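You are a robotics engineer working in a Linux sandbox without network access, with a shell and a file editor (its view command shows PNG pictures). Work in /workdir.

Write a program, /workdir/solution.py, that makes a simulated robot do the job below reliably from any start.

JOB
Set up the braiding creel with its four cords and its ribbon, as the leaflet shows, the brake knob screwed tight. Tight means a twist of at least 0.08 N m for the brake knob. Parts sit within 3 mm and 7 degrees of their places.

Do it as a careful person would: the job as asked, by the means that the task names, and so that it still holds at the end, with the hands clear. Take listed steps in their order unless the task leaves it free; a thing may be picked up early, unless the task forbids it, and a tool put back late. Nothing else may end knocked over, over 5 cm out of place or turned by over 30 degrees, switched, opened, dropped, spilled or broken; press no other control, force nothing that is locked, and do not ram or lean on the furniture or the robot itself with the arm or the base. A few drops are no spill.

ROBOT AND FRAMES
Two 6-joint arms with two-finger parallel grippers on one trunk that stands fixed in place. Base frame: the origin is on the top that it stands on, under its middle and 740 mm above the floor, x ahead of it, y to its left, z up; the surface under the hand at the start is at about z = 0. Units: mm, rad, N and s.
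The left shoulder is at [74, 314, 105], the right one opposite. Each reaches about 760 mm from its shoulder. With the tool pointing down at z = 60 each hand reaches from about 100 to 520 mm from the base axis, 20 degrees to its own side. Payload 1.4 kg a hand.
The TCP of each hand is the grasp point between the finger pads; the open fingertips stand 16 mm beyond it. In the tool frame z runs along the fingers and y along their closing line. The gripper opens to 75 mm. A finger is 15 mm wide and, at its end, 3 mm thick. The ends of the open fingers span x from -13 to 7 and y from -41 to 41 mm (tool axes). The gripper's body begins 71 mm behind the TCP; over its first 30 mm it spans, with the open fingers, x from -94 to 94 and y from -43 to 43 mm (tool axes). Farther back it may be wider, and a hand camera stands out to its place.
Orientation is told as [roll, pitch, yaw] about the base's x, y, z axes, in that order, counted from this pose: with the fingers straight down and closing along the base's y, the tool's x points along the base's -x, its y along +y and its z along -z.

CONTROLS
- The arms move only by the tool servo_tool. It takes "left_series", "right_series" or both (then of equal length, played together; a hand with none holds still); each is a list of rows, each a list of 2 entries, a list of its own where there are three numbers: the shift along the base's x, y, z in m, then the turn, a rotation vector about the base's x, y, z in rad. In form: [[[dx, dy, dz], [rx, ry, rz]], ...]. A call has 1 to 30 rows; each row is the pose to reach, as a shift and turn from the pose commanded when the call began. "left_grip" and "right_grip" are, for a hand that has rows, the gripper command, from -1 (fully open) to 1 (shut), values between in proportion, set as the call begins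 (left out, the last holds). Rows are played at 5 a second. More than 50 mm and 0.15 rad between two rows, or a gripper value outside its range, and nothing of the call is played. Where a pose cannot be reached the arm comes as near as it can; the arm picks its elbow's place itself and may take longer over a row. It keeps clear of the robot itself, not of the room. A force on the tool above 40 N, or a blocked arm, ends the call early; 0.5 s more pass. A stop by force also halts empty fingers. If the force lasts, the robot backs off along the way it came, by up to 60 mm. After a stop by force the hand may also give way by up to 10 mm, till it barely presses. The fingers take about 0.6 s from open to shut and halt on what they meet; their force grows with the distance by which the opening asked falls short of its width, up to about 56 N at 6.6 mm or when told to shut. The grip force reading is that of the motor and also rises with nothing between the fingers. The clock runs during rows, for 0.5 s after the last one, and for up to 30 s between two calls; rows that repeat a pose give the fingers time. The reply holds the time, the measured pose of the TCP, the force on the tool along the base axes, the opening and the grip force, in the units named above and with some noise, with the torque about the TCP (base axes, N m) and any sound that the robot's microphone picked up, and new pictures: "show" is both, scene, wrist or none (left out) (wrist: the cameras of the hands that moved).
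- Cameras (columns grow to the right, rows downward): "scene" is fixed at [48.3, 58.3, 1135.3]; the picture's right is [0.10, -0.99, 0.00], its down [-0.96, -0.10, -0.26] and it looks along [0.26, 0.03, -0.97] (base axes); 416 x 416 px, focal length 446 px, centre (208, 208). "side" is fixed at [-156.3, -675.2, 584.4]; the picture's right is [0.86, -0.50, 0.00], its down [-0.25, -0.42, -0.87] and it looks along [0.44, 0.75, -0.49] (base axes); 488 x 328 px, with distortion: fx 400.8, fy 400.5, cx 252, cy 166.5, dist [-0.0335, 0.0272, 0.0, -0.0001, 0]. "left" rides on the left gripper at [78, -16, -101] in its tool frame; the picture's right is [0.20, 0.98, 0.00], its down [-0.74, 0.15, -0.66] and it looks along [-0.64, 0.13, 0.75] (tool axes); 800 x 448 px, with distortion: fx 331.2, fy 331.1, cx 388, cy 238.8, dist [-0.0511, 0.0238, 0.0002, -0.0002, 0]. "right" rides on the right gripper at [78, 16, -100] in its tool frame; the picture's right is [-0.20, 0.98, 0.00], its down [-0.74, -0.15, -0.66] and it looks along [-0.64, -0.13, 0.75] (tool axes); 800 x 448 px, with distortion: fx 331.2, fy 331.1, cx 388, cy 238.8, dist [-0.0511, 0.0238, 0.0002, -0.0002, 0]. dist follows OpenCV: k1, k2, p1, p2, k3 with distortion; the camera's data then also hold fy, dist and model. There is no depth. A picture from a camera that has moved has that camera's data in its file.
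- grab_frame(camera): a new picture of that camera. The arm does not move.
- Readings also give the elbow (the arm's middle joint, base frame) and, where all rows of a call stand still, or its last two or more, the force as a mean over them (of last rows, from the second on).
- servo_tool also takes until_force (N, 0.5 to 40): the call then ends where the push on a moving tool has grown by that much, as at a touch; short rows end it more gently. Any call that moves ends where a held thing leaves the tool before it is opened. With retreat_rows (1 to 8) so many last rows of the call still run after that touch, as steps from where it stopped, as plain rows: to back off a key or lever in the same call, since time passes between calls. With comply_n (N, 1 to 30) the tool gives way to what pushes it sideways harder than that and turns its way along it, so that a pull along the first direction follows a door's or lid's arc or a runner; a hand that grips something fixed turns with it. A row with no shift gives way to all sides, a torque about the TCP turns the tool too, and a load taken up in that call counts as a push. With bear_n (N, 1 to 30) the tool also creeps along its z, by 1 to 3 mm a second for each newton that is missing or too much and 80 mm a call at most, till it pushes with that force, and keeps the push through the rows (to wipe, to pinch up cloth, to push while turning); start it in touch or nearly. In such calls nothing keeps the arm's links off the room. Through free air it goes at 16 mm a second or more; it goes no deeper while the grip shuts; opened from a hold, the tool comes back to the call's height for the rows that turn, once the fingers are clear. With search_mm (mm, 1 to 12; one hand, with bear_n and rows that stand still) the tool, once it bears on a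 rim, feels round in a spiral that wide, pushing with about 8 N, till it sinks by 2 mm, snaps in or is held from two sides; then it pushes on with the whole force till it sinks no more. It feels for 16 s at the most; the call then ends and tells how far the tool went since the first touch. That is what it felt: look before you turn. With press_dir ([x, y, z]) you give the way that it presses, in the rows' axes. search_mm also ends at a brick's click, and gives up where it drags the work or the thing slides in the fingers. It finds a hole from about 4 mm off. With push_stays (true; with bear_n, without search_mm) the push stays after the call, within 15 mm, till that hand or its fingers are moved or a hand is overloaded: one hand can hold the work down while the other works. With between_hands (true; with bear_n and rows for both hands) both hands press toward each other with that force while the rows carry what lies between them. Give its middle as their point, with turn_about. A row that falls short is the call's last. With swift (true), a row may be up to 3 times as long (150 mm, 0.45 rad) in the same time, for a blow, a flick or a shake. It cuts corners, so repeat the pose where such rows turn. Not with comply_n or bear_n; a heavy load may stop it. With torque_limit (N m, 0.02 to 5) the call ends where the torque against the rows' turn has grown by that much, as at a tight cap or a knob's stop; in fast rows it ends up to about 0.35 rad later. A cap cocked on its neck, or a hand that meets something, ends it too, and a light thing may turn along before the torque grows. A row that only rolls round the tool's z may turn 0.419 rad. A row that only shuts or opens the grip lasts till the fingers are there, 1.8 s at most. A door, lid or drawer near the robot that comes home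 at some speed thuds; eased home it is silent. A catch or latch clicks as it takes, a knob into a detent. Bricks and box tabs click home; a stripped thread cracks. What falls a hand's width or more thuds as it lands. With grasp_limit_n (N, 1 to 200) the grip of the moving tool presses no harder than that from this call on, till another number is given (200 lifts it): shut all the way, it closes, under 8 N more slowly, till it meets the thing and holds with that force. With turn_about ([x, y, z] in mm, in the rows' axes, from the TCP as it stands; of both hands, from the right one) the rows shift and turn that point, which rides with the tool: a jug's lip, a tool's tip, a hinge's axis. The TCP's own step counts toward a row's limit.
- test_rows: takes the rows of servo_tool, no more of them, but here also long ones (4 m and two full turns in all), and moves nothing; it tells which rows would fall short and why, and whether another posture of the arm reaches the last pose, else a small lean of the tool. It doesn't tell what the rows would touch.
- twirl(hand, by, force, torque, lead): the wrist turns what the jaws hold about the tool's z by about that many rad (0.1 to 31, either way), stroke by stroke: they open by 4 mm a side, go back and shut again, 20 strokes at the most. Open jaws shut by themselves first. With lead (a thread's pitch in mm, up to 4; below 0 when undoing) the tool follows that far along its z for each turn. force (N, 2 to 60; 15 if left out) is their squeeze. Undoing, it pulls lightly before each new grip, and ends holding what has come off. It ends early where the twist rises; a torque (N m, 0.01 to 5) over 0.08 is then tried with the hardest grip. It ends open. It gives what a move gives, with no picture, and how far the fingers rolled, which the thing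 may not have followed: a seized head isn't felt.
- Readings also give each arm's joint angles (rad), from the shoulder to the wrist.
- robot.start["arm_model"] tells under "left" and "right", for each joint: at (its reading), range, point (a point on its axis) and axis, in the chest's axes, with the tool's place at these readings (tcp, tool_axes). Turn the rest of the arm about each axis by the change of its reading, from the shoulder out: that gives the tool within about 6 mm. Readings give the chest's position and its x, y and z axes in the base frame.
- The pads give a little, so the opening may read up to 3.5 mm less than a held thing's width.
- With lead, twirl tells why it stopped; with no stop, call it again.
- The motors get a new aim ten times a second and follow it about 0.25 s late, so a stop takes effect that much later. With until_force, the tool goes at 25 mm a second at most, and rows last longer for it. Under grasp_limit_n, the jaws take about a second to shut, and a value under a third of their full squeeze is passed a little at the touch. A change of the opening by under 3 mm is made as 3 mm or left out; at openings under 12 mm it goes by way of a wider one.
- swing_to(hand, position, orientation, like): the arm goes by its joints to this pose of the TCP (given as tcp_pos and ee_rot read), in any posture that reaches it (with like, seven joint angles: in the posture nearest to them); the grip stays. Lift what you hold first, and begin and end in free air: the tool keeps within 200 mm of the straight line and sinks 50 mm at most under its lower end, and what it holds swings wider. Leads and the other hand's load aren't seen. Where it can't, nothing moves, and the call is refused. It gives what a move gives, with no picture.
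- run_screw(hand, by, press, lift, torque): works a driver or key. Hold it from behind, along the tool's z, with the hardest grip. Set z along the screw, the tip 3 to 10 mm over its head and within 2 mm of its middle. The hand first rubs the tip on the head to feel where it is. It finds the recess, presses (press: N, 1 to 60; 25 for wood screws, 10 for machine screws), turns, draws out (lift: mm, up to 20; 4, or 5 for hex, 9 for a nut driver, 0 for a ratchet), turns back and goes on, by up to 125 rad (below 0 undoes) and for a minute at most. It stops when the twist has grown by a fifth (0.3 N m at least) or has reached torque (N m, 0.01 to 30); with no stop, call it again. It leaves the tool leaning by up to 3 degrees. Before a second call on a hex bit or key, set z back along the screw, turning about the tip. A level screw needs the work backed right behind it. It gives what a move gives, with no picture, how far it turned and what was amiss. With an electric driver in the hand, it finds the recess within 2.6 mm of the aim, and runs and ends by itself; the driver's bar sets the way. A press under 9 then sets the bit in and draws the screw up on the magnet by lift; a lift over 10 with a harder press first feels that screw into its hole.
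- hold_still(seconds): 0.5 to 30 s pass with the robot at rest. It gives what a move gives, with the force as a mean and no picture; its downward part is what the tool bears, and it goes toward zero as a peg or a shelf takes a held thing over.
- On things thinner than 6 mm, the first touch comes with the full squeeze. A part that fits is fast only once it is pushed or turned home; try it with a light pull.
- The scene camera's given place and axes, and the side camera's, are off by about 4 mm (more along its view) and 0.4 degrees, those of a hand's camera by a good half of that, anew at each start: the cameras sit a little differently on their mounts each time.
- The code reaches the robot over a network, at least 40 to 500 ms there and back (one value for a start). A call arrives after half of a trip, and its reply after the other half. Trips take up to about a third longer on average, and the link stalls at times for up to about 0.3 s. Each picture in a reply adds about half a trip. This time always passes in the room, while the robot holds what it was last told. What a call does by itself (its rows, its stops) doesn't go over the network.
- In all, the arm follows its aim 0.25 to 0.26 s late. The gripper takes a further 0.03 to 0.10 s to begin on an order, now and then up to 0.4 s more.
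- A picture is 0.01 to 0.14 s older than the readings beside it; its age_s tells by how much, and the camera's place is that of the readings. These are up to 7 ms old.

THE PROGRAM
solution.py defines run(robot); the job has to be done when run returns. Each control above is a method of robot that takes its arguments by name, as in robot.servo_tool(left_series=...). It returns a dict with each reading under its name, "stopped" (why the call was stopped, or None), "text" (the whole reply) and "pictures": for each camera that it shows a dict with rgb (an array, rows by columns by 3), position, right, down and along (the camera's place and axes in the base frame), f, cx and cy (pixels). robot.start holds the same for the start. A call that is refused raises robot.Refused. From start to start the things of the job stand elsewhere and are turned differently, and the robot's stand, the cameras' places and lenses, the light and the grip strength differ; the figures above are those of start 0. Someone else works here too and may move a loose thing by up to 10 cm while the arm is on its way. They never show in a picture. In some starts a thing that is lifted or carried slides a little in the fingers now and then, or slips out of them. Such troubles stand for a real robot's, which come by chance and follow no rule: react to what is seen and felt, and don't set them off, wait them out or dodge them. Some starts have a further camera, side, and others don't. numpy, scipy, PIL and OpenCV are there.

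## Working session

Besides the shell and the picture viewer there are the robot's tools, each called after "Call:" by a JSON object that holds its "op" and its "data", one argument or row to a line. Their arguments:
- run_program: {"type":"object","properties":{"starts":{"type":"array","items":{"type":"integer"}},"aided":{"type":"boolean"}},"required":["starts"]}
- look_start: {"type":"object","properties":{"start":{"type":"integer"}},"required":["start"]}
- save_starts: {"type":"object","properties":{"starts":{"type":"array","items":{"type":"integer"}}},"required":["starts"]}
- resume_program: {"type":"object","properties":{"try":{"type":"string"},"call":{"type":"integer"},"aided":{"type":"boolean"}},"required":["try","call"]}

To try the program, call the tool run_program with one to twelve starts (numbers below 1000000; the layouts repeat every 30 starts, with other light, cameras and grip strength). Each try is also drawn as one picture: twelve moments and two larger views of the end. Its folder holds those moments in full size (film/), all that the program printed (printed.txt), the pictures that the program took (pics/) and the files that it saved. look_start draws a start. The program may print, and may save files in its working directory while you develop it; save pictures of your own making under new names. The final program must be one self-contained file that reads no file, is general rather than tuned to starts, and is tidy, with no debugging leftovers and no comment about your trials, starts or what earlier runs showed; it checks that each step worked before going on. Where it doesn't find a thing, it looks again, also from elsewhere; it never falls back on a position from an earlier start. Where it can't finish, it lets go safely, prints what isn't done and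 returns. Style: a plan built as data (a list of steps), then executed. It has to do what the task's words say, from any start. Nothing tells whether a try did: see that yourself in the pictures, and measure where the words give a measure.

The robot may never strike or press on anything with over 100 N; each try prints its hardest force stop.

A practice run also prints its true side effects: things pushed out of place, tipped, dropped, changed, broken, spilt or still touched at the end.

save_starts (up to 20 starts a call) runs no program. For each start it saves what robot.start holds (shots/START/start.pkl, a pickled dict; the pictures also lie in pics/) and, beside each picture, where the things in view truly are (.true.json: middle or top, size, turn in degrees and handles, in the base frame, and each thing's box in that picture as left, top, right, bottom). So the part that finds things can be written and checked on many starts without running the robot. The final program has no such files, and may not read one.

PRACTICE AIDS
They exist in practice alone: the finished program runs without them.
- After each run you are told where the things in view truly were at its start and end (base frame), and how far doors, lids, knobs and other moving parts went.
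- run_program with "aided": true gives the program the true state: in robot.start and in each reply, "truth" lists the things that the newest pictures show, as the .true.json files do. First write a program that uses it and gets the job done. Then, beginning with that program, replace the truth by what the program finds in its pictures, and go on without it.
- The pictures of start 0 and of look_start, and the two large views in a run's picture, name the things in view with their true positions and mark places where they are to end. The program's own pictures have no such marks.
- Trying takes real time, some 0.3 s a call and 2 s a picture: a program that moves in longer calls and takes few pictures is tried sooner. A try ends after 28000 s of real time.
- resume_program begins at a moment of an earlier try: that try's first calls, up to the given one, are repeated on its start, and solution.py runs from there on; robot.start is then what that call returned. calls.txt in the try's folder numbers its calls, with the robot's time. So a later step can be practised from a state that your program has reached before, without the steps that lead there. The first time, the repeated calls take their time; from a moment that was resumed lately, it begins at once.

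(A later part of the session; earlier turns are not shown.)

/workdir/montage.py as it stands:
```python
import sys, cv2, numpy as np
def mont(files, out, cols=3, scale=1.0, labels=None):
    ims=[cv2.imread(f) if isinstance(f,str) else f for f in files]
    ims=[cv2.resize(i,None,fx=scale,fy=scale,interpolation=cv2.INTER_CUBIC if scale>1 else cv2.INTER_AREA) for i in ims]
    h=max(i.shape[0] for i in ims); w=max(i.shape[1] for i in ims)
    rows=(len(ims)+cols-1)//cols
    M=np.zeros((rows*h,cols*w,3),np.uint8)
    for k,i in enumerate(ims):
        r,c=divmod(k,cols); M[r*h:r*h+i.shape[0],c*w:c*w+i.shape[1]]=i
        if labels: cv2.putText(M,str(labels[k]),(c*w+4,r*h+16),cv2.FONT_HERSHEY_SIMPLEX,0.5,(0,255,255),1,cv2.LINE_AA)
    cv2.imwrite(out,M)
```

View /workdir/v/m2.png

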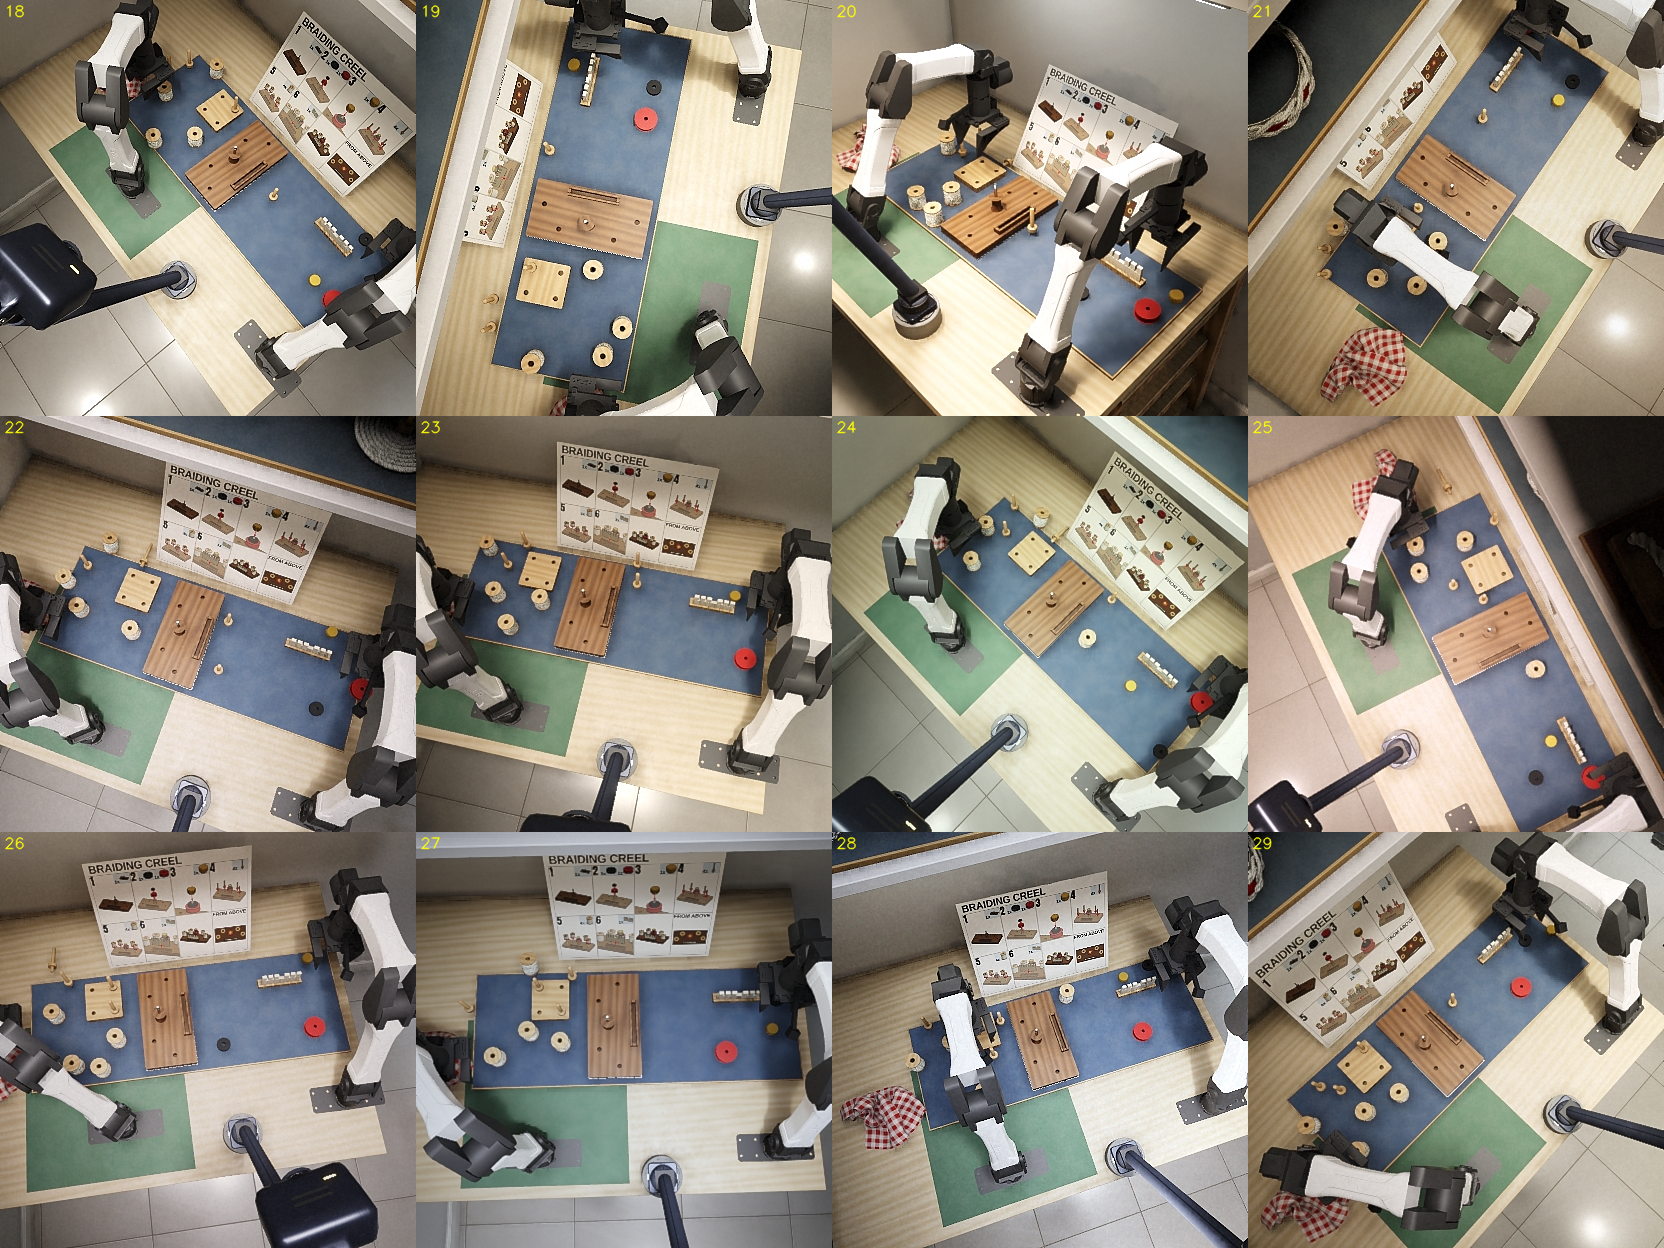

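View /workdir/v/m3.png

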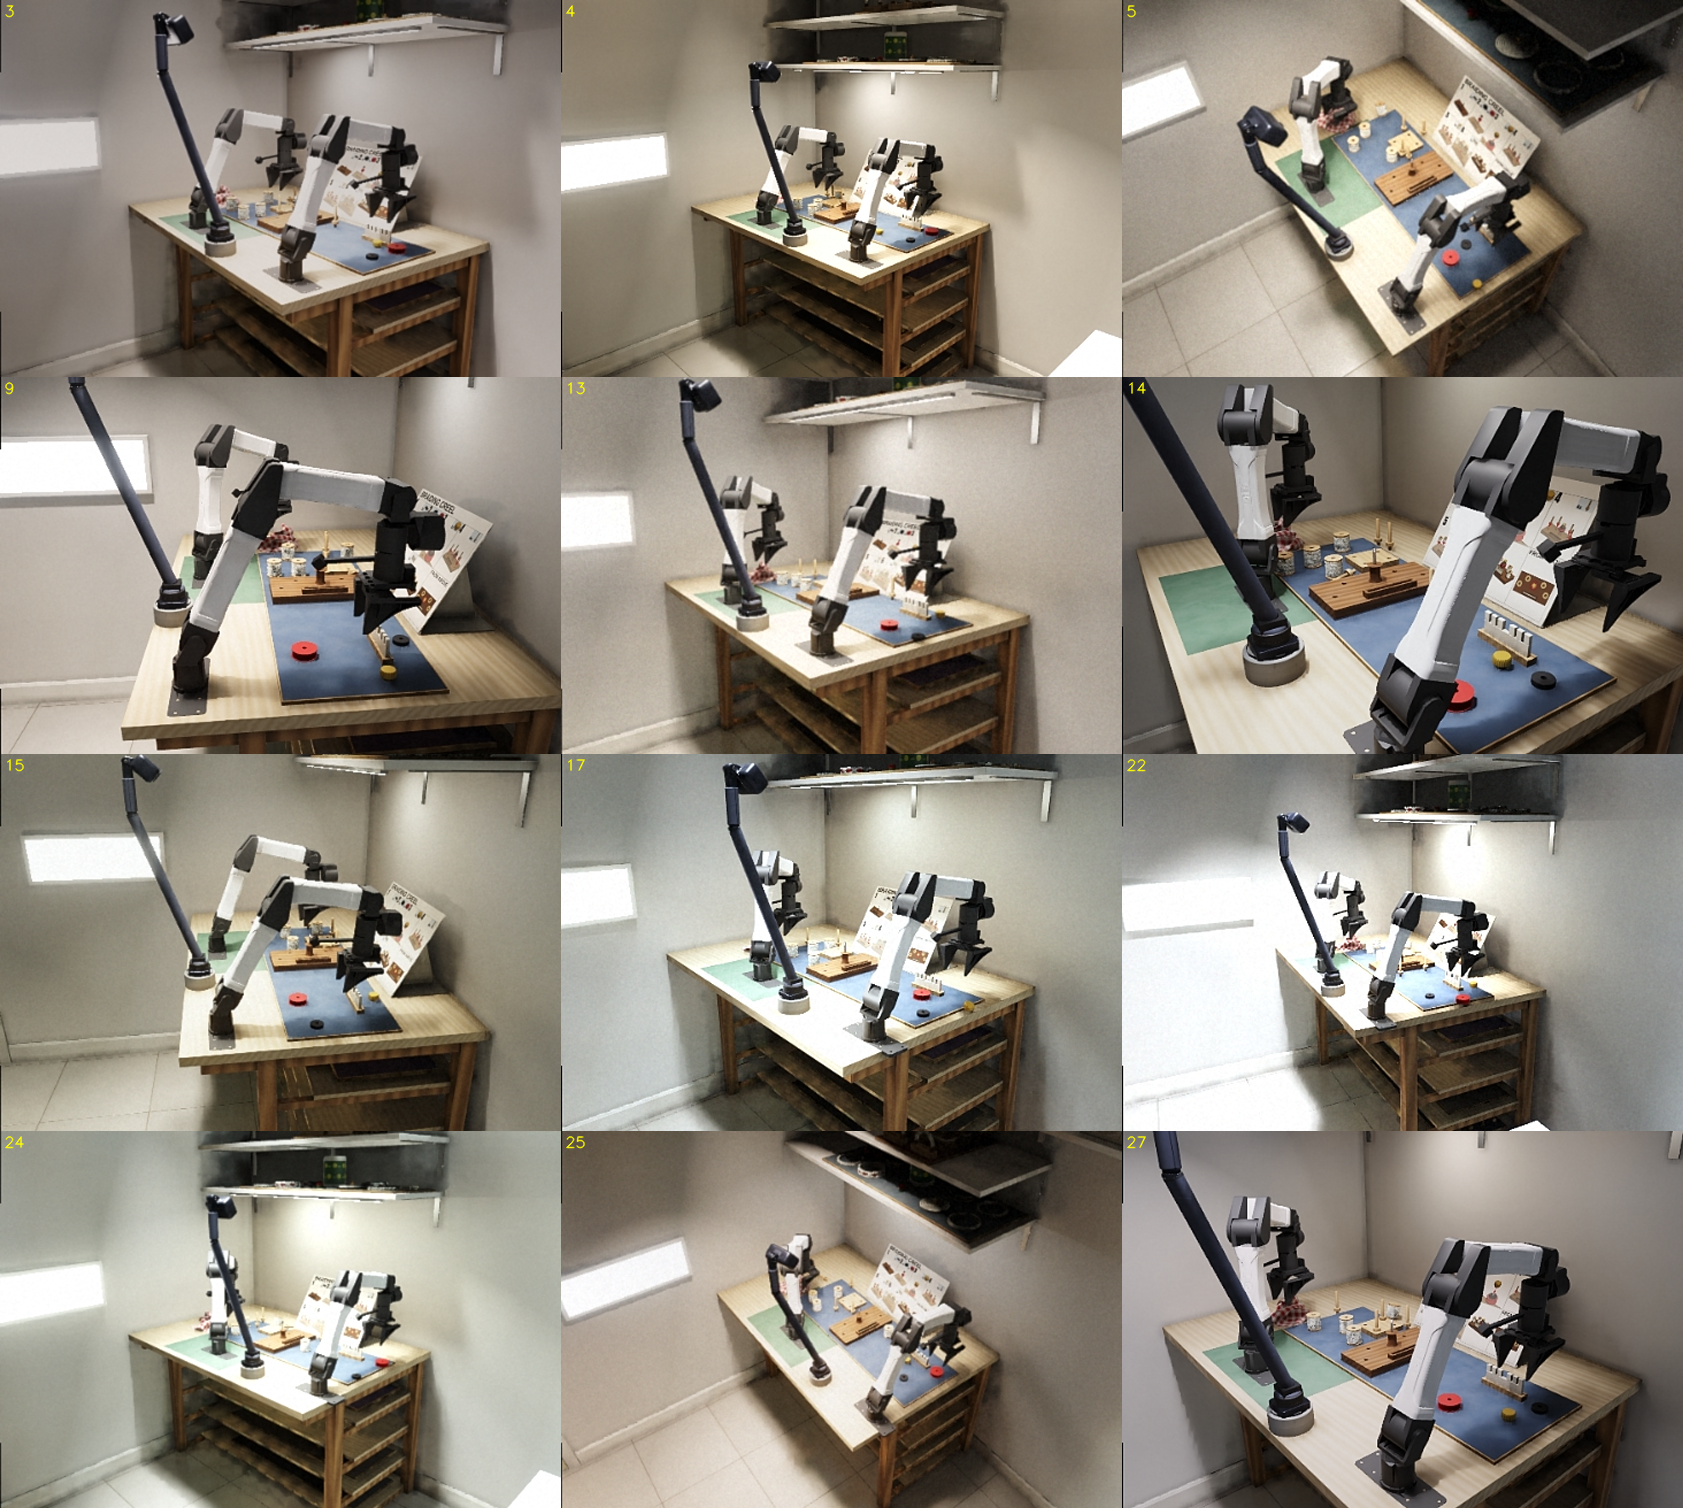

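```bash
cd /workdir; cat > xlib.py <<'E'
import numpy as np, pickle, time
from scipy.spatial.transform import Rotation as Rot
R0=np.diag([-1.,1,-1])
def rot_of(rpy): return Rot.from_euler('xyz',rpy).as_matrix()@R0
def rpy_of(R): return Rot.from_matrix(R@R0).as_euler('xyz')
class X:
    def __init__(s,robot):
        s.r=robot; s.last=robot.start; s.log=[('start',{},robot.start)]
    def call(s,name,**kw):
        rep=getattr(s.r,name)(**kw); s.log.append((name,kw,rep))
        if 'left_tcp_pos' in rep: s.last=rep
        return rep
    def pose(s,h): return np.array(s.last[h+'_tcp_pos']),rot_of(s.last[h+'_ee_rot'])
    def rel(s,h,d,rv=(0,0,0),step=30,rstep=0.12,hold=0,**kw):
        d=np.array(d,float); rv=np.array(rv,float)
        n=max(1,int(np.ceil(max(np.linalg.norm(d)/step,np.linalg.norm(rv)/rstep))))
        rows=[[list(d*(k+1)/n/1000),list(rv*(k+1)/n)] for k in range(n)]
        rows+= [rows[-1]]*hold
        if 'grip' in kw: kw[h+'_grip']=kw.pop('grip')
        return s.call('servo_tool',**{h+'_series':rows},**kw)
    def go(s,h,p,rpy,**kw):
        p0,Ra=s.pose(h)
        rv=Rot.from_matrix(rot_of(rpy)@Ra.T).as_rotvec()
        rep=s.rel(h,np.array(p)-p0,rv,**kw)
        s.pr(h,f'go {p} {rpy}')
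        return rep
    def pr(s,h,t=''):
        r=s.last
        print(t,'| t',r['time'],r[h+'_tcp_pos'],r[h+'_ee_rot'],'F',r[h+'_contact_force'],'M',r[h+'_moment'],'w',r[h+'_width'],r[h+'_finger_force'],r['stopped'])
    def save(s): pickle.dump(s.log,open('log.pkl','wb'))
E
cat xlib.py > solution.py; cat >> solution.py <<'E'
def run(robot):
    x=X(robot)
    print([a for a in dir(robot) if not a.startswith('_')])
    x.go('left',[300,400,220],[0,0,0])
    r=x.go('left',[450,150,300],[0,-0.8,0],show='wrist')
    print(r['text']); print(r.keys()); print(r.get('truth'))
    x.go('left',[500,150,300],[0,-0.8,0],show='wrist')
    x.go('left',[520,150,230],[0,-0.8,0],show='wrist')
    x.go('left',[500,20,300],[0,-0.8,0],show='wrist')
    x.go('left',[520,20,230],[0,-0.8,0],show='wrist')
    x.go('left',[400,170,200],[0,0,0],show='wrist')
    x.go('left',[400,170,130],[0,0,0],show='wrist')
    x.go('left',[450,170,130],[0,0,0],show='wrist')
    x.go('left',[400,170,130],[0,-0.7,0],show='wrist')
    x.go('left',[400,300,200],[0,0,0],show='wrist')
    x.go('left',[480,280,130],[0,0,0],show='wrist')
    x.go('right',[380,-260,80],[0,0,0],show='wrist')
    x.go('right',[460,-175,120],[0,0,0],show='wrist')
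    x.go('right',[540,-185,100],[0,0,0],show='wrist')
    x.go('right',[400,-175,100],[0,-0.6,0],show='wrist')
    x.go('right',[400,-175,200],[0,0,0.7],show='wrist')
    x.go('right',[390,100,150],[0,0,1.4],show='both')
    x.save()
E
```

```text
(no output)
```

Call:
{"op": "run_program", "data": {
  "starts": [0],
  "aided": true
}}

```text
start 0: the program ran to its end; ended at 27 s after 18 calls; force stops 0; side effects: none; picture: runs/004_start0/film.png
truly, at the start (base frame, mm): creel base middle [390.0, 160.0, 61.0], turned 0.0 degrees; creel spindle middle [448.0, 512.0, 51.0], turned -178.0 degrees; cord bobbin middle [518.0, 498.0, 34.0], turned 35.0 degrees; creel spindle middle [513.0, 261.0, 51.0], turned 5.0 degrees; cord bobbin middle [319.0, 451.0, 34.0], turned 63.0 degrees; creel spindle middle [531.0, 390.0, 51.0], turned 6.0 degrees; cord bobbin middle [252.0, 353.0, 34.0], turned -113.0 degrees; creel spindle middle [500.0, 300.0, 52.0], turned -90.0 degrees; cord bobbin middle [352.0, 329.0, 34.0], turned -115.0 degrees; ribbon bobbin middle [377.0, -237.0, 18.0], turned 137.0 degrees; brake disc middle [343.0, -316.0, 15.0], turned -96.0 degrees; guide comb middle [460.0, -175.0, 36.0], turned -90.0 degrees; brake knob middle [526.0, -189.0, 20.0], turned 92.0 degrees; napkin middle [325.0, 663.0, 19.0], its own corners [[330.0, 776.0, 1.0], [367.0, 684.0, 1.0], [285.0, 569.0, 1.0], [240.0, 722.0, 1.0]], 33% lying open; blue work board middle [390.0, 100.0, 13.0], turned -90.0 degrees
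truly, at the end (base frame, mm): creel base middle [390.0, 160.0, 61.0], turned 0.0 degrees; creel spindle middle [448.0, 512.0, 51.0], turned -178.0 degrees; cord bobbin middle [518.0, 498.0, 34.0], turned 35.0 degrees; creel spindle middle [513.0, 261.0, 51.0], turned 5.0 degrees; cord bobbin middle [319.0, 451.0, 34.0], turned 63.0 degrees; creel spindle middle [531.0, 390.0, 51.0], turned 6.0 degrees; cord bobbin middle [252.0, 353.0, 34.0], turned -113.0 degrees; creel spindle middle [500.0, 300.0, 52.0], turned -90.0 degrees; cord bobbin middle [352.0, 329.0, 34.0], turned -115.0 degrees; ribbon bobbin middle [377.0, -237.0, 18.0], turned 137.0 degrees; brake disc middle [343.0, -316.0, 15.0], turned -96.0 degrees; guide comb middle [460.0, -175.0, 36.0], turned -90.0 degrees; brake knob middle [526.0, -189.0, 20.0], turned 92.0 degrees; blue work board middle [390.0, 100.0, 13.0], turned -90.0 degrees; leaflet middle [674.0, 98.0, 133.0], turned -90.0 degrees; napkin middle [325.0, 663.0, 19.0], its own corners [[330.0, 776.0, 1.0], [367.0, 684.0, 1.0], [285.0, 569.0, 1.0], [240.0, 722.0, 1.0]], 33% lying open
 100.0, 13.0], 'size': [880.0, 320.0, 26.0], 'yaw': -90.0, 'tilt': 0, 'foot_top_z': [0.0, 26.0]}, {'name': 'leaflet', 'centre': [674.0, 98.0, 133.0], 'size': [420.0, 193.0, 265.0], 'yaw': -90.0, 'tilt': 0, 'foot_top_z': [0.0, 265.0]}]
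go [500, 150, 300] [0, -0.8, 0] | t 5.6 [510.5, 145.3, 305.7] [-0.031, -0.845, 0.047] F [-1.3, 0.3, -3.0] M [-0.03, -0.01, 0.03] w 75.0 0.1 None
go [520, 150, 230] [0, -0.8, 0] | t 7.0 [516.4, 152.8, 215.5] [0.056, -0.745, -0.03] F [1.9, -1.8, 0.8] M [0.01, 0.0, 0.02] w 75.0 0.1 None
go [500, 20, 300] [0, -0.8, 0] | t 8.4 [511.4, 65.4, 294.9] [-0.066, -0.867, 0.021] F [-0.8, 1.4, -0.2] M [0.0, -0.07, -0.01] w 75.0 0.1 None
go [520, 20, 230] [0, -0.8, 0] | t 9.6 [509.9, 29.0, 213.2] [0.056, -0.731, -0.037] F [-0.4, 0.1, -0.1] M [-0.02, 0.02, -0.06] w 75.0 0.1 None
go [400, 170, 200] [0, 0, 0] | t 10.7 [503.7, 41.3, 218.0] [0.054, -0.702, -0.019] F [-2.7, 1.3, -0.7] M [-0.01, -0.02, -0.01] w 75.0 0.0 None
go [400, 170, 130] [0, 0, 0] | t 12.8 [403.8, 169.5, 114.4] [0.022, 0.03, 0.021] F [1.5, -0.3, -0.8] M [0.0, -0.05, 0.0] w 75.0 0.0 None
go [450, 170, 130] [0, 0, 0] | t 13.7 [416.4, 168.3, 135.4] [-0.008, -0.028, 0.005] F [-2.5, 1.2, -0.5] M [0.05, -0.03, 0.02] w 75.0 0.1 None
go [400, 170, 130] [0, -0.7, 0] | t 15.6 [391.8, 172.8, 117.1] [0.009, -0.606, -0.024] F [1.4, -0.2, 1.3] M [-0.01, 0.04, -0.03] w 75.0 0.0 None
go [400, 300, 200] [0, 0, 0] | t 17.4 [406.2, 282.2, 193.5] [0.014, -0.169, 0.024] F [-2.6, 0.4, -1.8] M [0.03, -0.03, 0.02] w 75.0 0.2 None
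go [480, 280, 130] [0, 0, 0] | t 18.6 [419.7, 280.8, 173.4] [0.011, -0.112, 0.012] F [-2.6, 0.8, -1.8] M [0.02, 0.02, 0.04] w 75.0 0.1 None
go [380, -260, 80] [0, 0, 0] | t 19.8 [375.2, -260.0, 76.3] [0.007, 0.04, 0.012] F [1.6, 0.6, 0.5] M [0.01, 0.01, 0.02] w 75.0 0.0 None
go [460, -175, 120] [0, 0, 0] | t 21.4 [457.1, -183.7, 126.1] [0.02, -0.072, 0.0] F [-1.8, -1.0, -0.1] M [-0.03, 0.0, 0.0] w 75.0 0.1 None
go [540, -185, 100] [0, 0, 0] | t 22.3 [456.7, -184.1, 125.8] [0.017, -0.068, -0.002] F [0.5, 0.1, 1.1] M [0.03, 0.0, 0.0] w 75.0 0.1 None
go [400, -175, 100] [0, -0.6, 0] | t 23.9 [390.2, -179.5, 80.9] [-0.023, -0.513, 0.012] F [0.8, -0.2, 0.0] M [-0.01, 0.03, 0.02] w 75.0 0.1 None
go [400, -175, 200] [0, 0, 0.7] | t 26.0 [409.4, -171.4, 187.8] [-0.046, -0.185, 0.546] F [-2.4, -1.1, -0.2] M [0.0, -0.03, 0.0] w 75.0 0.0 None
go [390, 100, 150] [0, 0, 1.4] | t 26.9 [402.8, -157.6, 181.3] [-0.04, -0.147, 0.602] F [-1.2, -1.3, -1.1] M [0.01, 0.0, 0.02] w 75.0 0.0 None
```

```bash
cd /workdir; ls runs/004_start0 runs/004_start0/pics; cat runs/004_start0/calls.txt | cut -c1-200; head -c 2500 runs/004_start0/printed.txt; python3 -c "
import pickle
L=pickle.load(open('runs/004_start0/log.pkl','rb'))
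for n,kw,r in L: print(n, [l for l in r['text'].split('\n') if not l.startswith(('left_','right_','chest'))])
"
```

```text
runs/004_start0:
calls.txt
film
film.png
log.pkl
pics
printed.txt
solution.py

runs/004_start0/pics:
000_left.json
000_left.png
000_right.json
000_right.png
000_scene.json
000_scene.png
000_side.json
000_side.png
002_left.json
002_left.png
003_left.json
003_left.png
005_left.json
005_left.png
006_left.json
006_left.png
007_left.json
007_left.png
008_left.json
008_left.png
010_left.json
010_left.png
011_left.json
011_left.png
012_left.json
012_left.png
013_left.json
013_left.png
015_left.json
015_left.png
016_right.json
016_right.png
017_right.json
017_right.png
018_right.json
018_right.png
019_right.json
019_right.png
021_right.json
021_right.png
022_right.json
022_right.png
022_scene.json
022_scene.png
1 1.4 s servo_tool
2 4.6 s servo_tool
3 5.6 s servo_tool
4 7.0 s servo_tool
5 8.4 s servo_tool
6 9.6 s servo_tool
7 10.7 s servo_tool
8 12.8 s servo_tool
9 13.7 s servo_tool
10 15.6 s servo_tool
11 17.4 s servo_tool
12 18.6 s servo_tool
13 19.8 s servo_tool
14 21.4 s servo_tool
15 22.3 s servo_tool
16 23.9 s servo_tool
17 26.0 s servo_tool
18 26.9 s servo_tool
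['Refused', 'start']
go [300, 400, 220] [0, 0, 0] | t 1.4 [268.5, 443.6, 173.8] [0.005, 0.003, -0.011] F [-0.9, -1.1, -1.7] M [0.02, -0.02, -0.02] w 75.0 0.0 None
go [450, 150, 300] [0, -0.8, 0] | t 4.6 [441.9, 150.3, 300.5] [-0.021, -0.771, -0.001] F [-0.8, 0.3, -1.2] M [0.04, 0.03, 0.01] w 75.0 0.0 None
time: 4.6
left_tcp_pos: [441.9, 150.3, 300.5]
left_ee_rot: [-0.021, -0.771, -0.001]
left_contact_force: [-0.8, 0.3, -1.2]
left_moment: [0.04, 0.03, 0.01]
left_width: 75.0
left_finger_force: 0.0
left_joint angles: [0.456, 0.209, 0.0, 1.002, 1.206, 1.861, 0.335]
left_elbow: [126.9, 267.0, 363.0]
right_tcp_pos: [398.8, -294.5, 128.3]
right_ee_rot: [0.01, 0.017, -0.007]
right_contact_force: [-0.3, -0.2, 0.3]
right_moment: [0.0, -0.01, -0.01]
right_width: 75.0
right_finger_force: 0.0
right_joint angles: [0.009, 0.454, 0.0, 1.257, 1.449, 1.56, 0.016]
right_elbow: [195.9, -299.1, 342.0]
left joints allow a turn about the tool's z of: [2.443, -1.745]
chest position: [0.0, -0.0, 105.1]
chest axes: [[1.0, 0.0, 0.0], [0.0, 1.0, 0.0], [0.0, 0.0, 1.0]]
dict_keys(['stopped', 'text', 'time', 'left_tcp_pos', 'left_ee_rot', 'left_contact_force', 'left_moment', 'left_width', 'left_finger_force', 'left_joint angles', 'left_elbow', 'right_tcp_pos', 'right_ee_rot', 'right_contact_force', 'right_moment', 'right_width', 'right_finger_force', 'right_joint angles', 'right_elbow', "left joints allow a turn about the tool's z of", 'chest position', 'chest axes', 'truth', 'pictures'])
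[{'name': 'creel base', 'centre': [390.0, 160.0, 61.0], 'size': [280.0, 140.0, 104.0], 'yaw': 0.0, 'tilt': 0, 'foot_top_z': [9.0, 113.0]}, {'name': 'creel spindle', 'centre': [448.0, 512.0, 51.0], 'size': [24.0, 24.0, 84.0], 'yaw': -178.0, 'tilt': 0, 'foot_top_z': [9.0, 93.0]}, {'name': 'cord bobbin', 'centre': [518.0, 498.0, 34.0], 'size': [44.0, 44.0, 50.0], 'yaw': 35.0, 'tilt': 0, 'foot_top_z': [9.0, 59.0]}, {'name': 'creel spindle', 'centre': [513.0, 261.0, 51.0], 'size': [24.0, 24.0, 84.0], 'yaw': 5.0, 'tilt': 0, 'foot_top_z': [9.0, 93.0]}, {'name': 'cord bobbin', 'centre': [319.0, 451.0, 34.0], 'size': [44.0, 44.0, 50.0], 'yaw': 63.0, 'tilt': 0, 'foot_top_z': [9.0, 59.0]}, {'name': 'creel spindle', 'centre': [531.0, 390.0, 51.0], 'size': [24.0, 24.0, 84.0], 'yaw': 6.0, 'tilt': 0, 'foot_top_z': [9.0, 93.0]}, {'name': 'cord bobbin', 'centre': [252.0, 353.0, 34.0], 'size': [44.0, 44.0, 50.0], 'yaw': -113.0, 'tilt': 0, 'foot_top_z': [9.0, 59.0]}, {'name': 'creel spindle', 'centre': [500.0, 300.0, 52.start ['time: 0.0']
servo_tool ['time: 1.4', 'left hand out of reach, approached as far as the arm can: row 4 (row 4: joint 4 at its end (1 is at the shoulder); short by 13.0 mm and 0.0 rad)', "left joints allow a turn about the tool's z of: [1.571, -2.793]"]
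servo_tool ['time: 4.6', "left joints allow a turn about the tool's z of: [2.443, -1.745]"]
servo_tool ['time: 5.6', "left joints allow a turn about the tool's z of: [2.443, -1.745]"]
servo_tool ['time: 7.0', "left joints allow a turn about the tool's z of: [2.269, -1.745]"]
servo_tool ['time: 8.4', "left hand out of reach, approached as far as the arm can: row 4 (row 4: the arm can't take that pose from this posture; short by 8.0 mm and 0.0 rad)", "left joints allow a turn about the tool's z of: [0.0, 0.0]"]
servo_tool ['time: 9.6', "left joints allow a turn about the tool's z of: [0.0, -1.571]"]
servo_tool ['time: 10.7', "left hand out of reach, approached as far as the arm can: row 1 (row 1: the arm can't take that pose from this posture; short by 7.0 mm and 0.035 rad)", "left joints allow a turn about the tool's z of: [0.0, 0.0]"]
servo_tool ['time: 12.8', "left joints allow a turn about the tool's z of: [2.443, -1.745]"]
servo_tool ['time: 13.7', 'left hand out of reach, approached as far as the arm can: row 1 (row 1: joint 4 at its end (1 is at the shoulder); short by 9.0 mm and 0.0 rad)', "left joints allow a turn about the tool's z of: [2.443, -1.745]"]
servo_tool ['time: 15.6', "left joints allow a turn about the tool's z of: [2.443, -1.745]"]
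servo_tool ['time: 17.4', 'left hand out of reach, approached as far as the arm can: row 6 (row 6: joint 4 at its end (1 is at the shoulder); short by 22.0 mm and 0.087 rad)', "left joints allow a turn about the tool's z of: [2.094, -2.094]"]
servo_tool ['time: 18.6', 'left hand out of reach, approached as far as the arm can: row 2 (row 2: joint 4 at its end (1 is at the shoulder); short by 24.0 mm and 0.052 rad)', "left joints allow a turn about the tool's z of: [2.094, -2.094]"]
servo_tool ['time: 19.8', "right joints allow a turn about the tool's z of: [1.92, -2.269]"]
servo_tool ['time: 21.4', 'right hand out of reach, approached as far as the arm can: row 5 (row 5: joint 4 at its end (1 is at the shoulder); short by 17.0 mm and 0.0 rad)', "right joints allow a turn about the tool's z of: [1.745, -2.443]"]
servo_tool ['time: 22.3', 'right hand out of reach, approached as far as the arm can: row 1 (row 1: joint 4 at its end (1 is at the shoulder); short by 26.0 mm and 0.017 rad)', "right joints allow a turn about the tool's z of: [1.745, -2.443]"]
servo_tool ['time: 23.9', "right joints allow a turn about the tool's z of: [1.745, -2.443]"]
servo_tool ['time: 26.0', 'right hand out of reach, approached as far as the arm can: row 7 (row 7: joint 4 at its end (1 is at the shoulder); short by 7.0 mm and 0.052 rad)', "right joints allow a turn about the tool's z of: [2.269, -1.92]"]
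servo_tool ['time: 26.9', 'right hand out of reach, approached as far as the arm can: row 1 (row 1: joint 4 at its end (1 is at the shoulder); short by 9.0 mm and 0.035 rad)', "right joints allow a turn about the tool's z of: [2.269, -1.92]"]
```

```bash
cd /workdir; python3 -c "
from montage import *
d='runs/004_start0/pics/'
f=lambda n: cv2.rotate(cv2.imread(d+n+'.png'),cv2.ROTATE_180)
mont([f(n) for n in ['003_left','005_left','006_left','007_left']],'v/a.png',2,1.15)
mont([f(n) for n in ['010_left','011_left','013_left','016_right','017_right','019_right']],'v/b.png',2,1.15)
"
```

```text
(no output)
```

View /workdir/v/a.png

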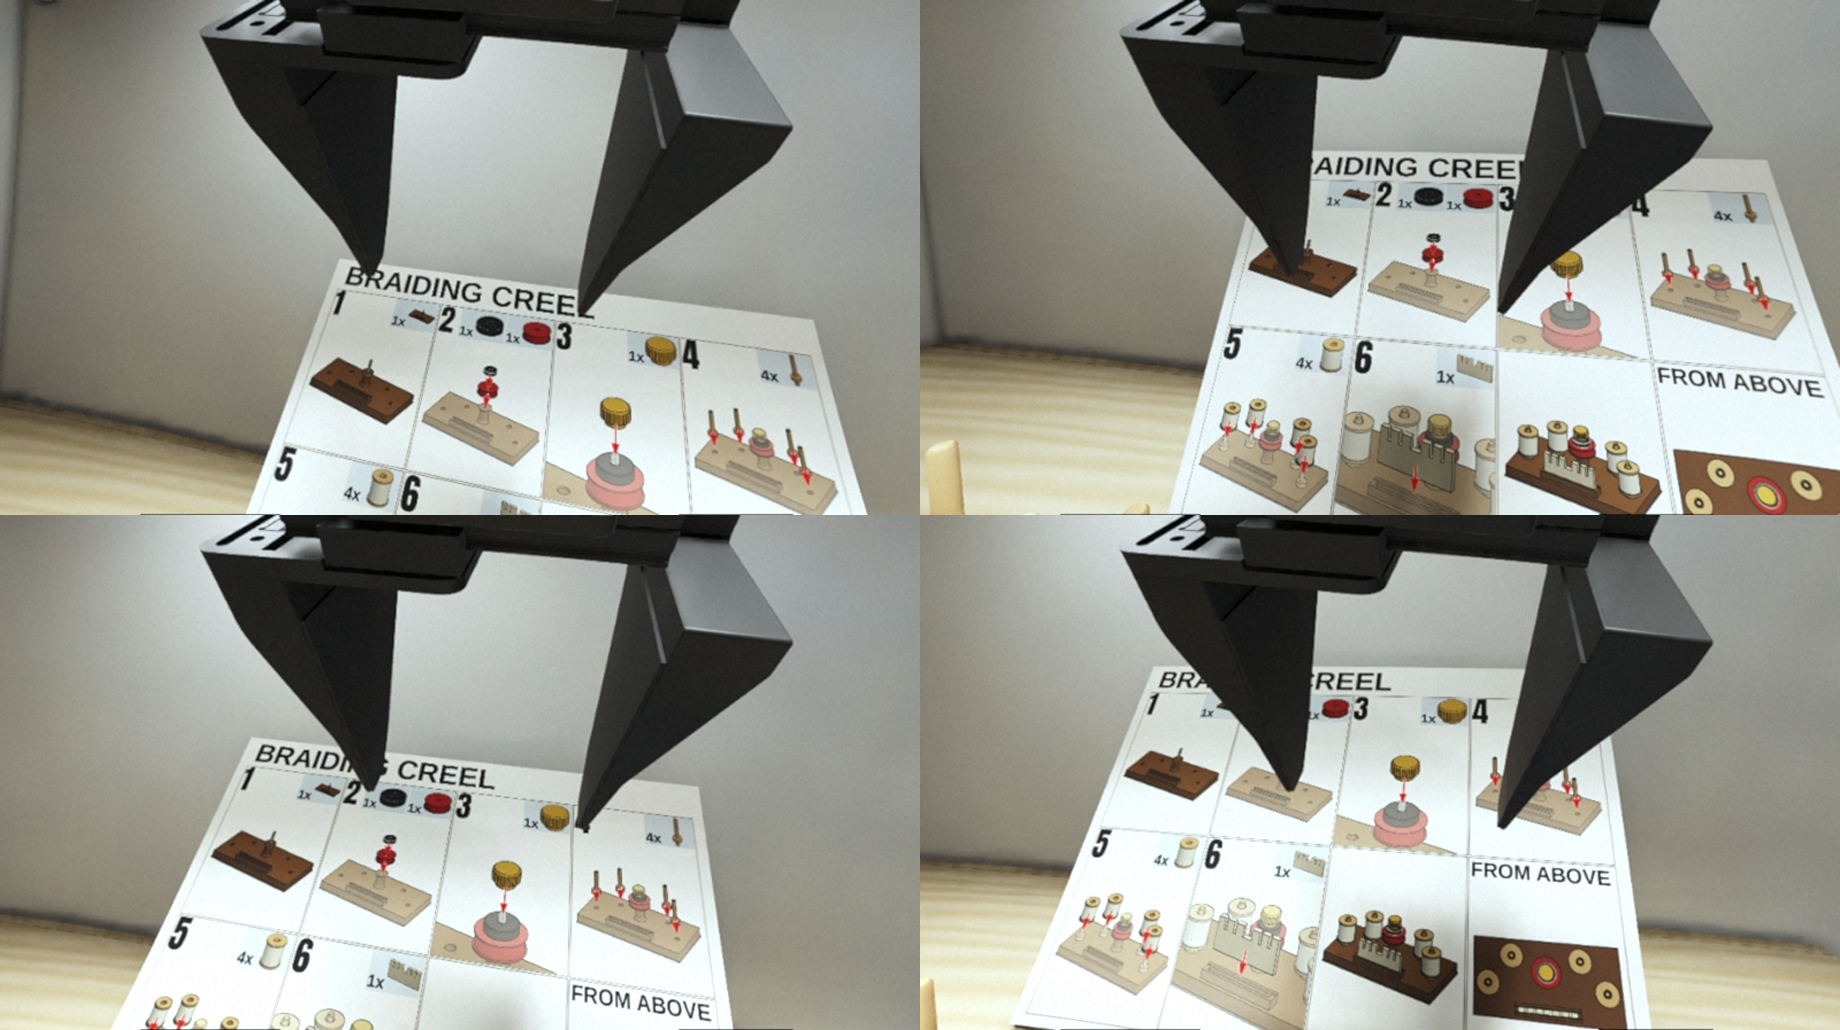

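View /workdir/v/b.png

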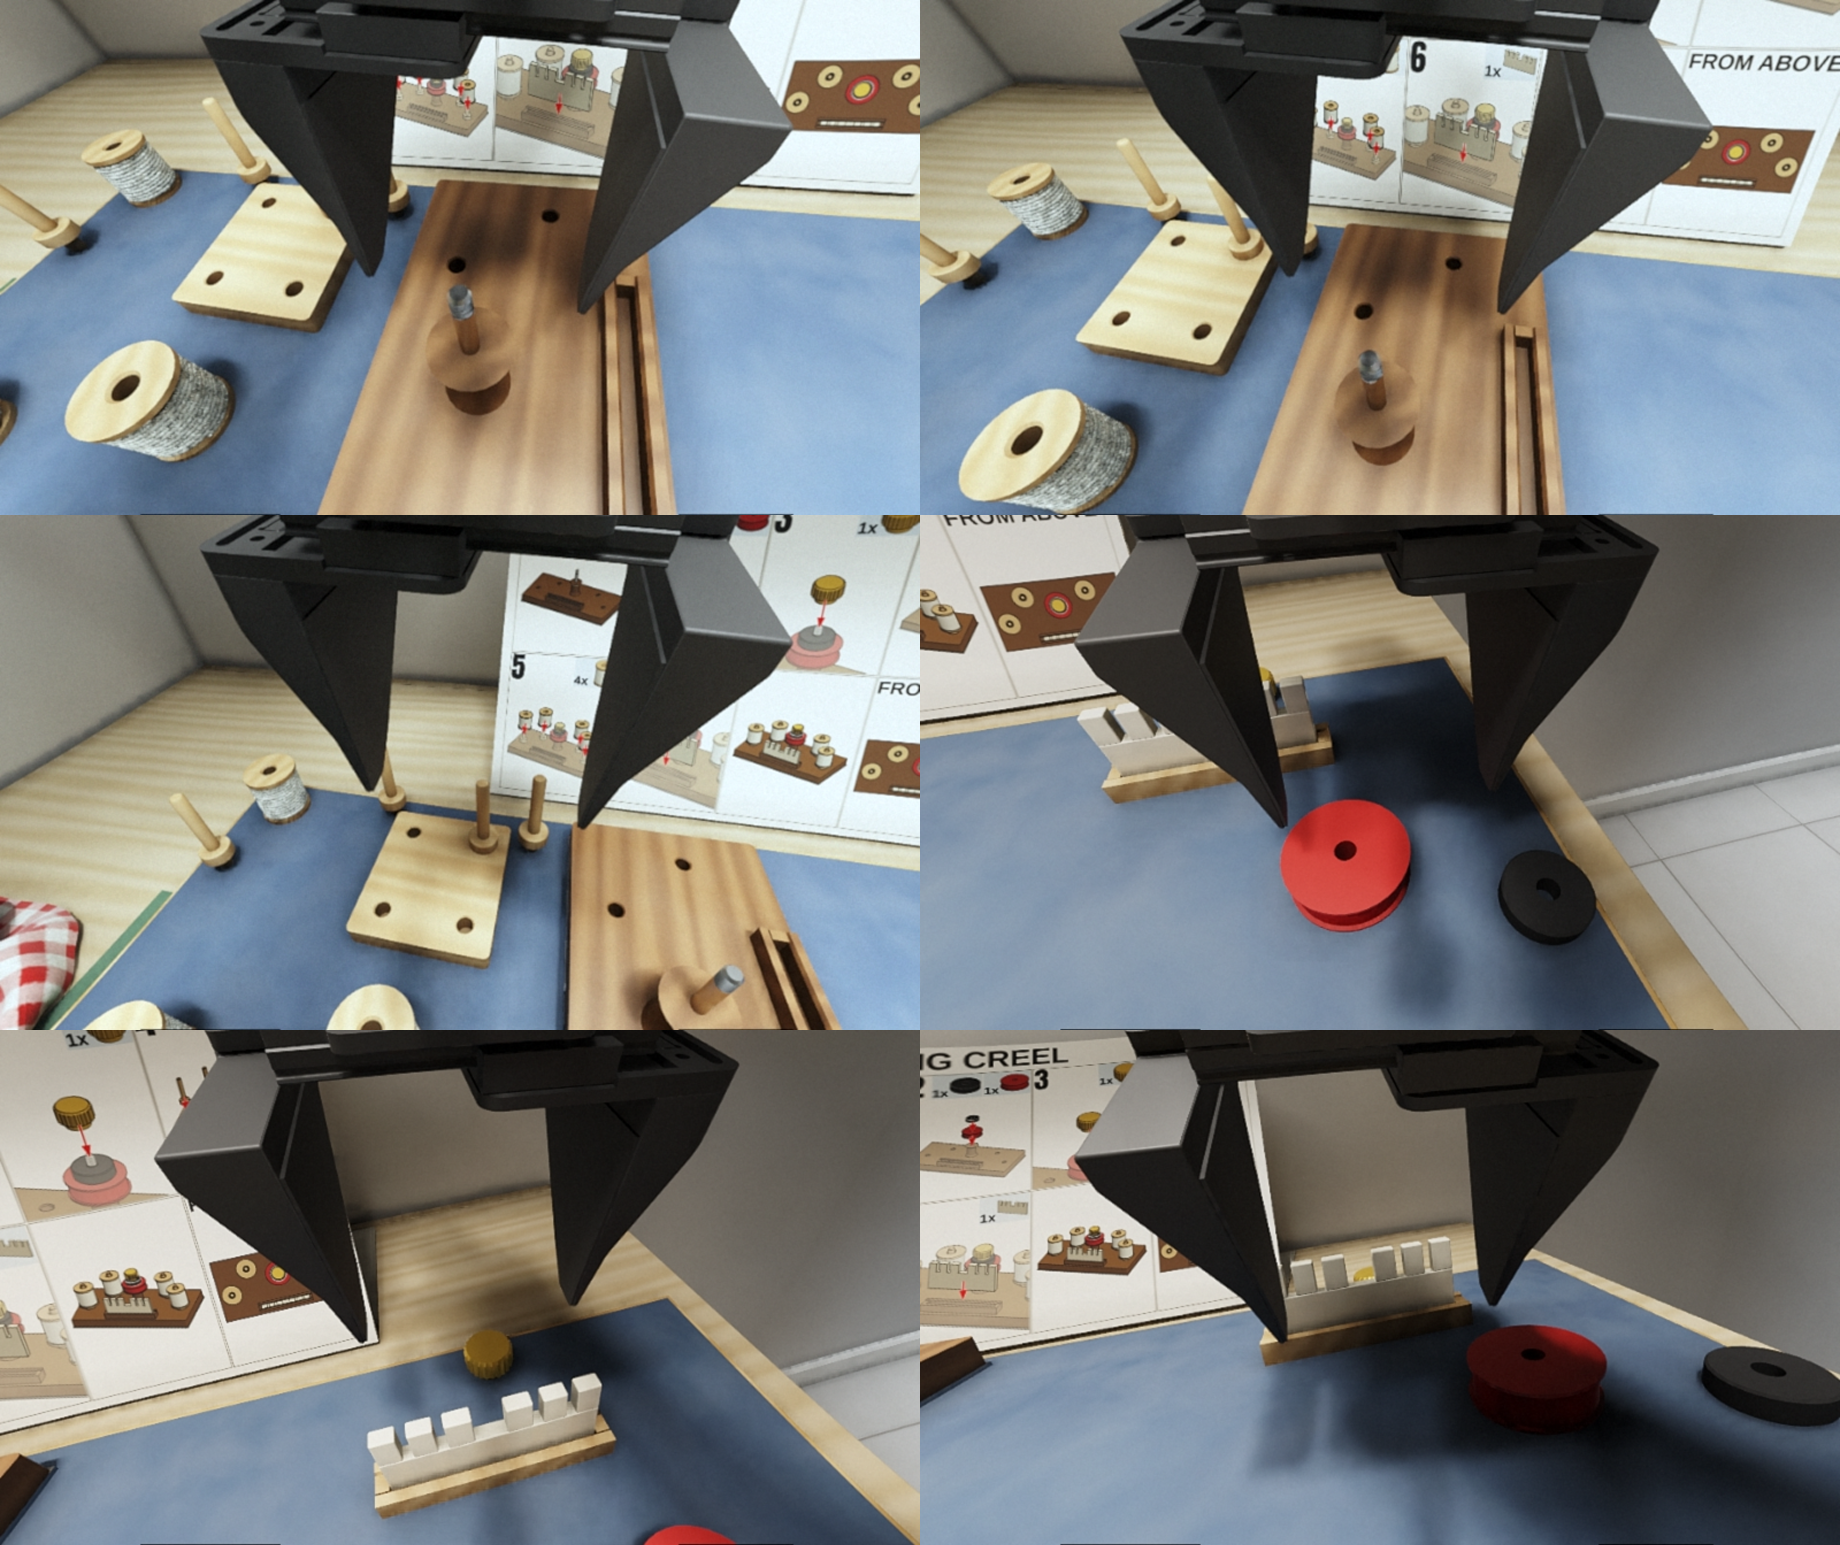

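```bash
cd /workdir; cat >> xlib.py <<'E'
def rotv(v): return Rot.from_rotvec(v).as_matrix()
def logr(R): return Rot.from_matrix(R).as_rotvec()
J=[0,1,3,4,5,6]
class Kin:
    def __init__(s,start,h):
        m=start['arm_model'][h]; c=np.array(start['chest position'])
        s.q0=np.array(m['at'])[J]; s.lim=np.array(m['range'])[J]
        s.pt=np.array(m['point'])[J]+c; a=np.array(m['axis'])[J]; s.ax=a/np.linalg.norm(a,axis=1)[:,None]
        s.p=np.array(m['tcp'])+c; s.R=Rot.from_matrix(np.array(m['tool_axes']).T).as_matrix()
    def fk(s,q,jac=False):
        R=np.eye(3); t=np.zeros(3); A=[];P=[]
        for i in range(6):
            A.append(R@s.ax[i]); P.append(R@s.pt[i]+t)
            Ri=rotv(s.ax[i]*(q[i]-s.q0[i])); t=R@(s.pt[i]-Ri@s.pt[i])+t; R=R@Ri
        p=R@s.p+t
        if jac:
            A=np.array(A); P=np.array(P)
            return p,R@s.R,np.vstack([np.cross(A,p-P).T,A.T])
        return p,R@s.R
    def ik(s,p,R,q):
        q=np.array(q,float)
        for it in range(60):
            pp,RR,Jm=s.fk(q,True)
            e=np.r_[p-pp,200*logr(R@RR.T)]; Jm[3:]*=200
            if np.linalg.norm(e)<1e-3: break
            d=np.linalg.solve(Jm.T@Jm+np.eye(6)*4,Jm.T@e); d*=min(1,0.3/np.abs(d).max()); q+=d
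        return q,np.linalg.norm(e)<0.1 and (q>s.lim[:,0]).all() and (q<s.lim[:,1]).all()
def tilted(az,tilt,roll=0): return rotv([0,0,az])@rotv([0,-tilt,0])@rotv([0,0,roll])@R0
E
python3 -c "
from xlib import *
np.set_printoptions(precision=3,suppress=True,linewidth=170)
L=pickle.load(open('runs/004_start0/log.pkl','rb'))
st=L[0][2]
for h in ['left','right']:
  k=Kin(st,h)
  for n,kw,r in L:
    if h+'_series' not in kw: continue
    q=np.array(r[h+'_joint angles'])[J]; p,R=k.fk(q)
    pr,Rr=np.array(r[h+'_tcp_pos']),rot_of(r[h+'_ee_rot'])
    s=''
    if h in r['pictures']:
        c=r['pictures'][h]; Rc=np.array([c['right'],c['down'],c['along']]).T
        s=(Rr.T@(c['position']-pr),logr(Rr.T@Rc))
    print(h,p-pr,logr(R@Rr.T),s)
"

```

```text
left [ 0.188 -0.461 -0.091] [-0.002  0.002  0.   ] 
left [ 0.392 -0.236 -0.035] [-0.001  0.001 -0.001] (array([  77.475,  -16.757, -101.298]), array([-0.599, -0.49 ,  1.304]))
left [ 0.026 -0.317  0.042] [ 0.    -0.001  0.   ] (array([  77.643,  -16.865, -101.336]), array([-0.6  , -0.49 ,  1.303]))
left [0.021 0.097 0.356] [ 0.    -0.     0.001] (array([  77.636,  -16.817, -101.272]), array([-0.601, -0.489,  1.303]))
left [-0.121 -0.422 -0.185] [-0.     0.    -0.003] (array([  77.518,  -16.629, -101.267]), array([-0.599, -0.491,  1.304]))
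left [ 0.023 -0.163  0.395] [ 0.    -0.001  0.001] (array([  77.516,  -16.879, -101.372]), array([-0.601, -0.489,  1.303]))
left [ 0.075  0.221 -0.132] [-0.     0.002  0.   ] (array([  77.547,  -16.625, -101.072]), array([-0.599, -0.489,  1.303]))
left [ 0.02   0.271 -0.233] [-0.     0.001  0.   ] (array([  78.478,  -16.39 , -101.577]), array([-0.601, -0.489,  1.305]))
left [ 0.171 -0.248  0.009] [-0.001 -0.    -0.002] (array([  78.168,  -16.507, -101.399]), array([-0.599, -0.489,  1.305]))
left [-0.117  0.151 -0.449] [0.001 0.001 0.001] (array([  77.829,  -16.513, -101.536]), array([-0.6  , -0.49 ,  1.304]))
left [-0.108 -0.02   0.571] [-0.001 -0.002  0.002] (array([  78.436,  -16.72 , -101.58 ]), array([-0.601, -0.49 ,  1.303]))
left [0.187 0.471 0.187] [-0.001 -0.     0.001] (array([  78.088,  -16.419, -101.449]), array([-0.599, -0.491,  1.304]))
right [-0.227  0.122  0.063] [ 0.    -0.001  0.002] (array([  77.636,   16.193, -101.266]), array([-0.517, -0.635,  1.69 ]))
right [-0.25  -0.025  0.596] [-0.001  0.001  0.   ] (array([  77.076,   16.433, -101.5  ]), array([-0.514, -0.634,  1.69 ]))
right [-0.216  0.067 -0.402] [-0.002  0.002 -0.001] (array([  77.199,   16.259, -101.419]), array([-0.516, -0.634,  1.691]))
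right [ 0.062 -0.057  0.132] [ 0.001 -0.002  0.001] (array([  76.941,   15.687, -100.542]), array([-0.517, -0.634,  1.69 ]))
right [-0.398  0.123 -0.058] [0.    0.002 0.   ] (array([  77.415,   15.502, -101.376]), array([-0.515, -0.635,  1.69 ]))
right [-0.349  0.092 -0.274] [-0.     0.002  0.001] (array([  77.33 ,   15.573, -101.315]), array([-0.515, -0.634,  1.69 ]))
```

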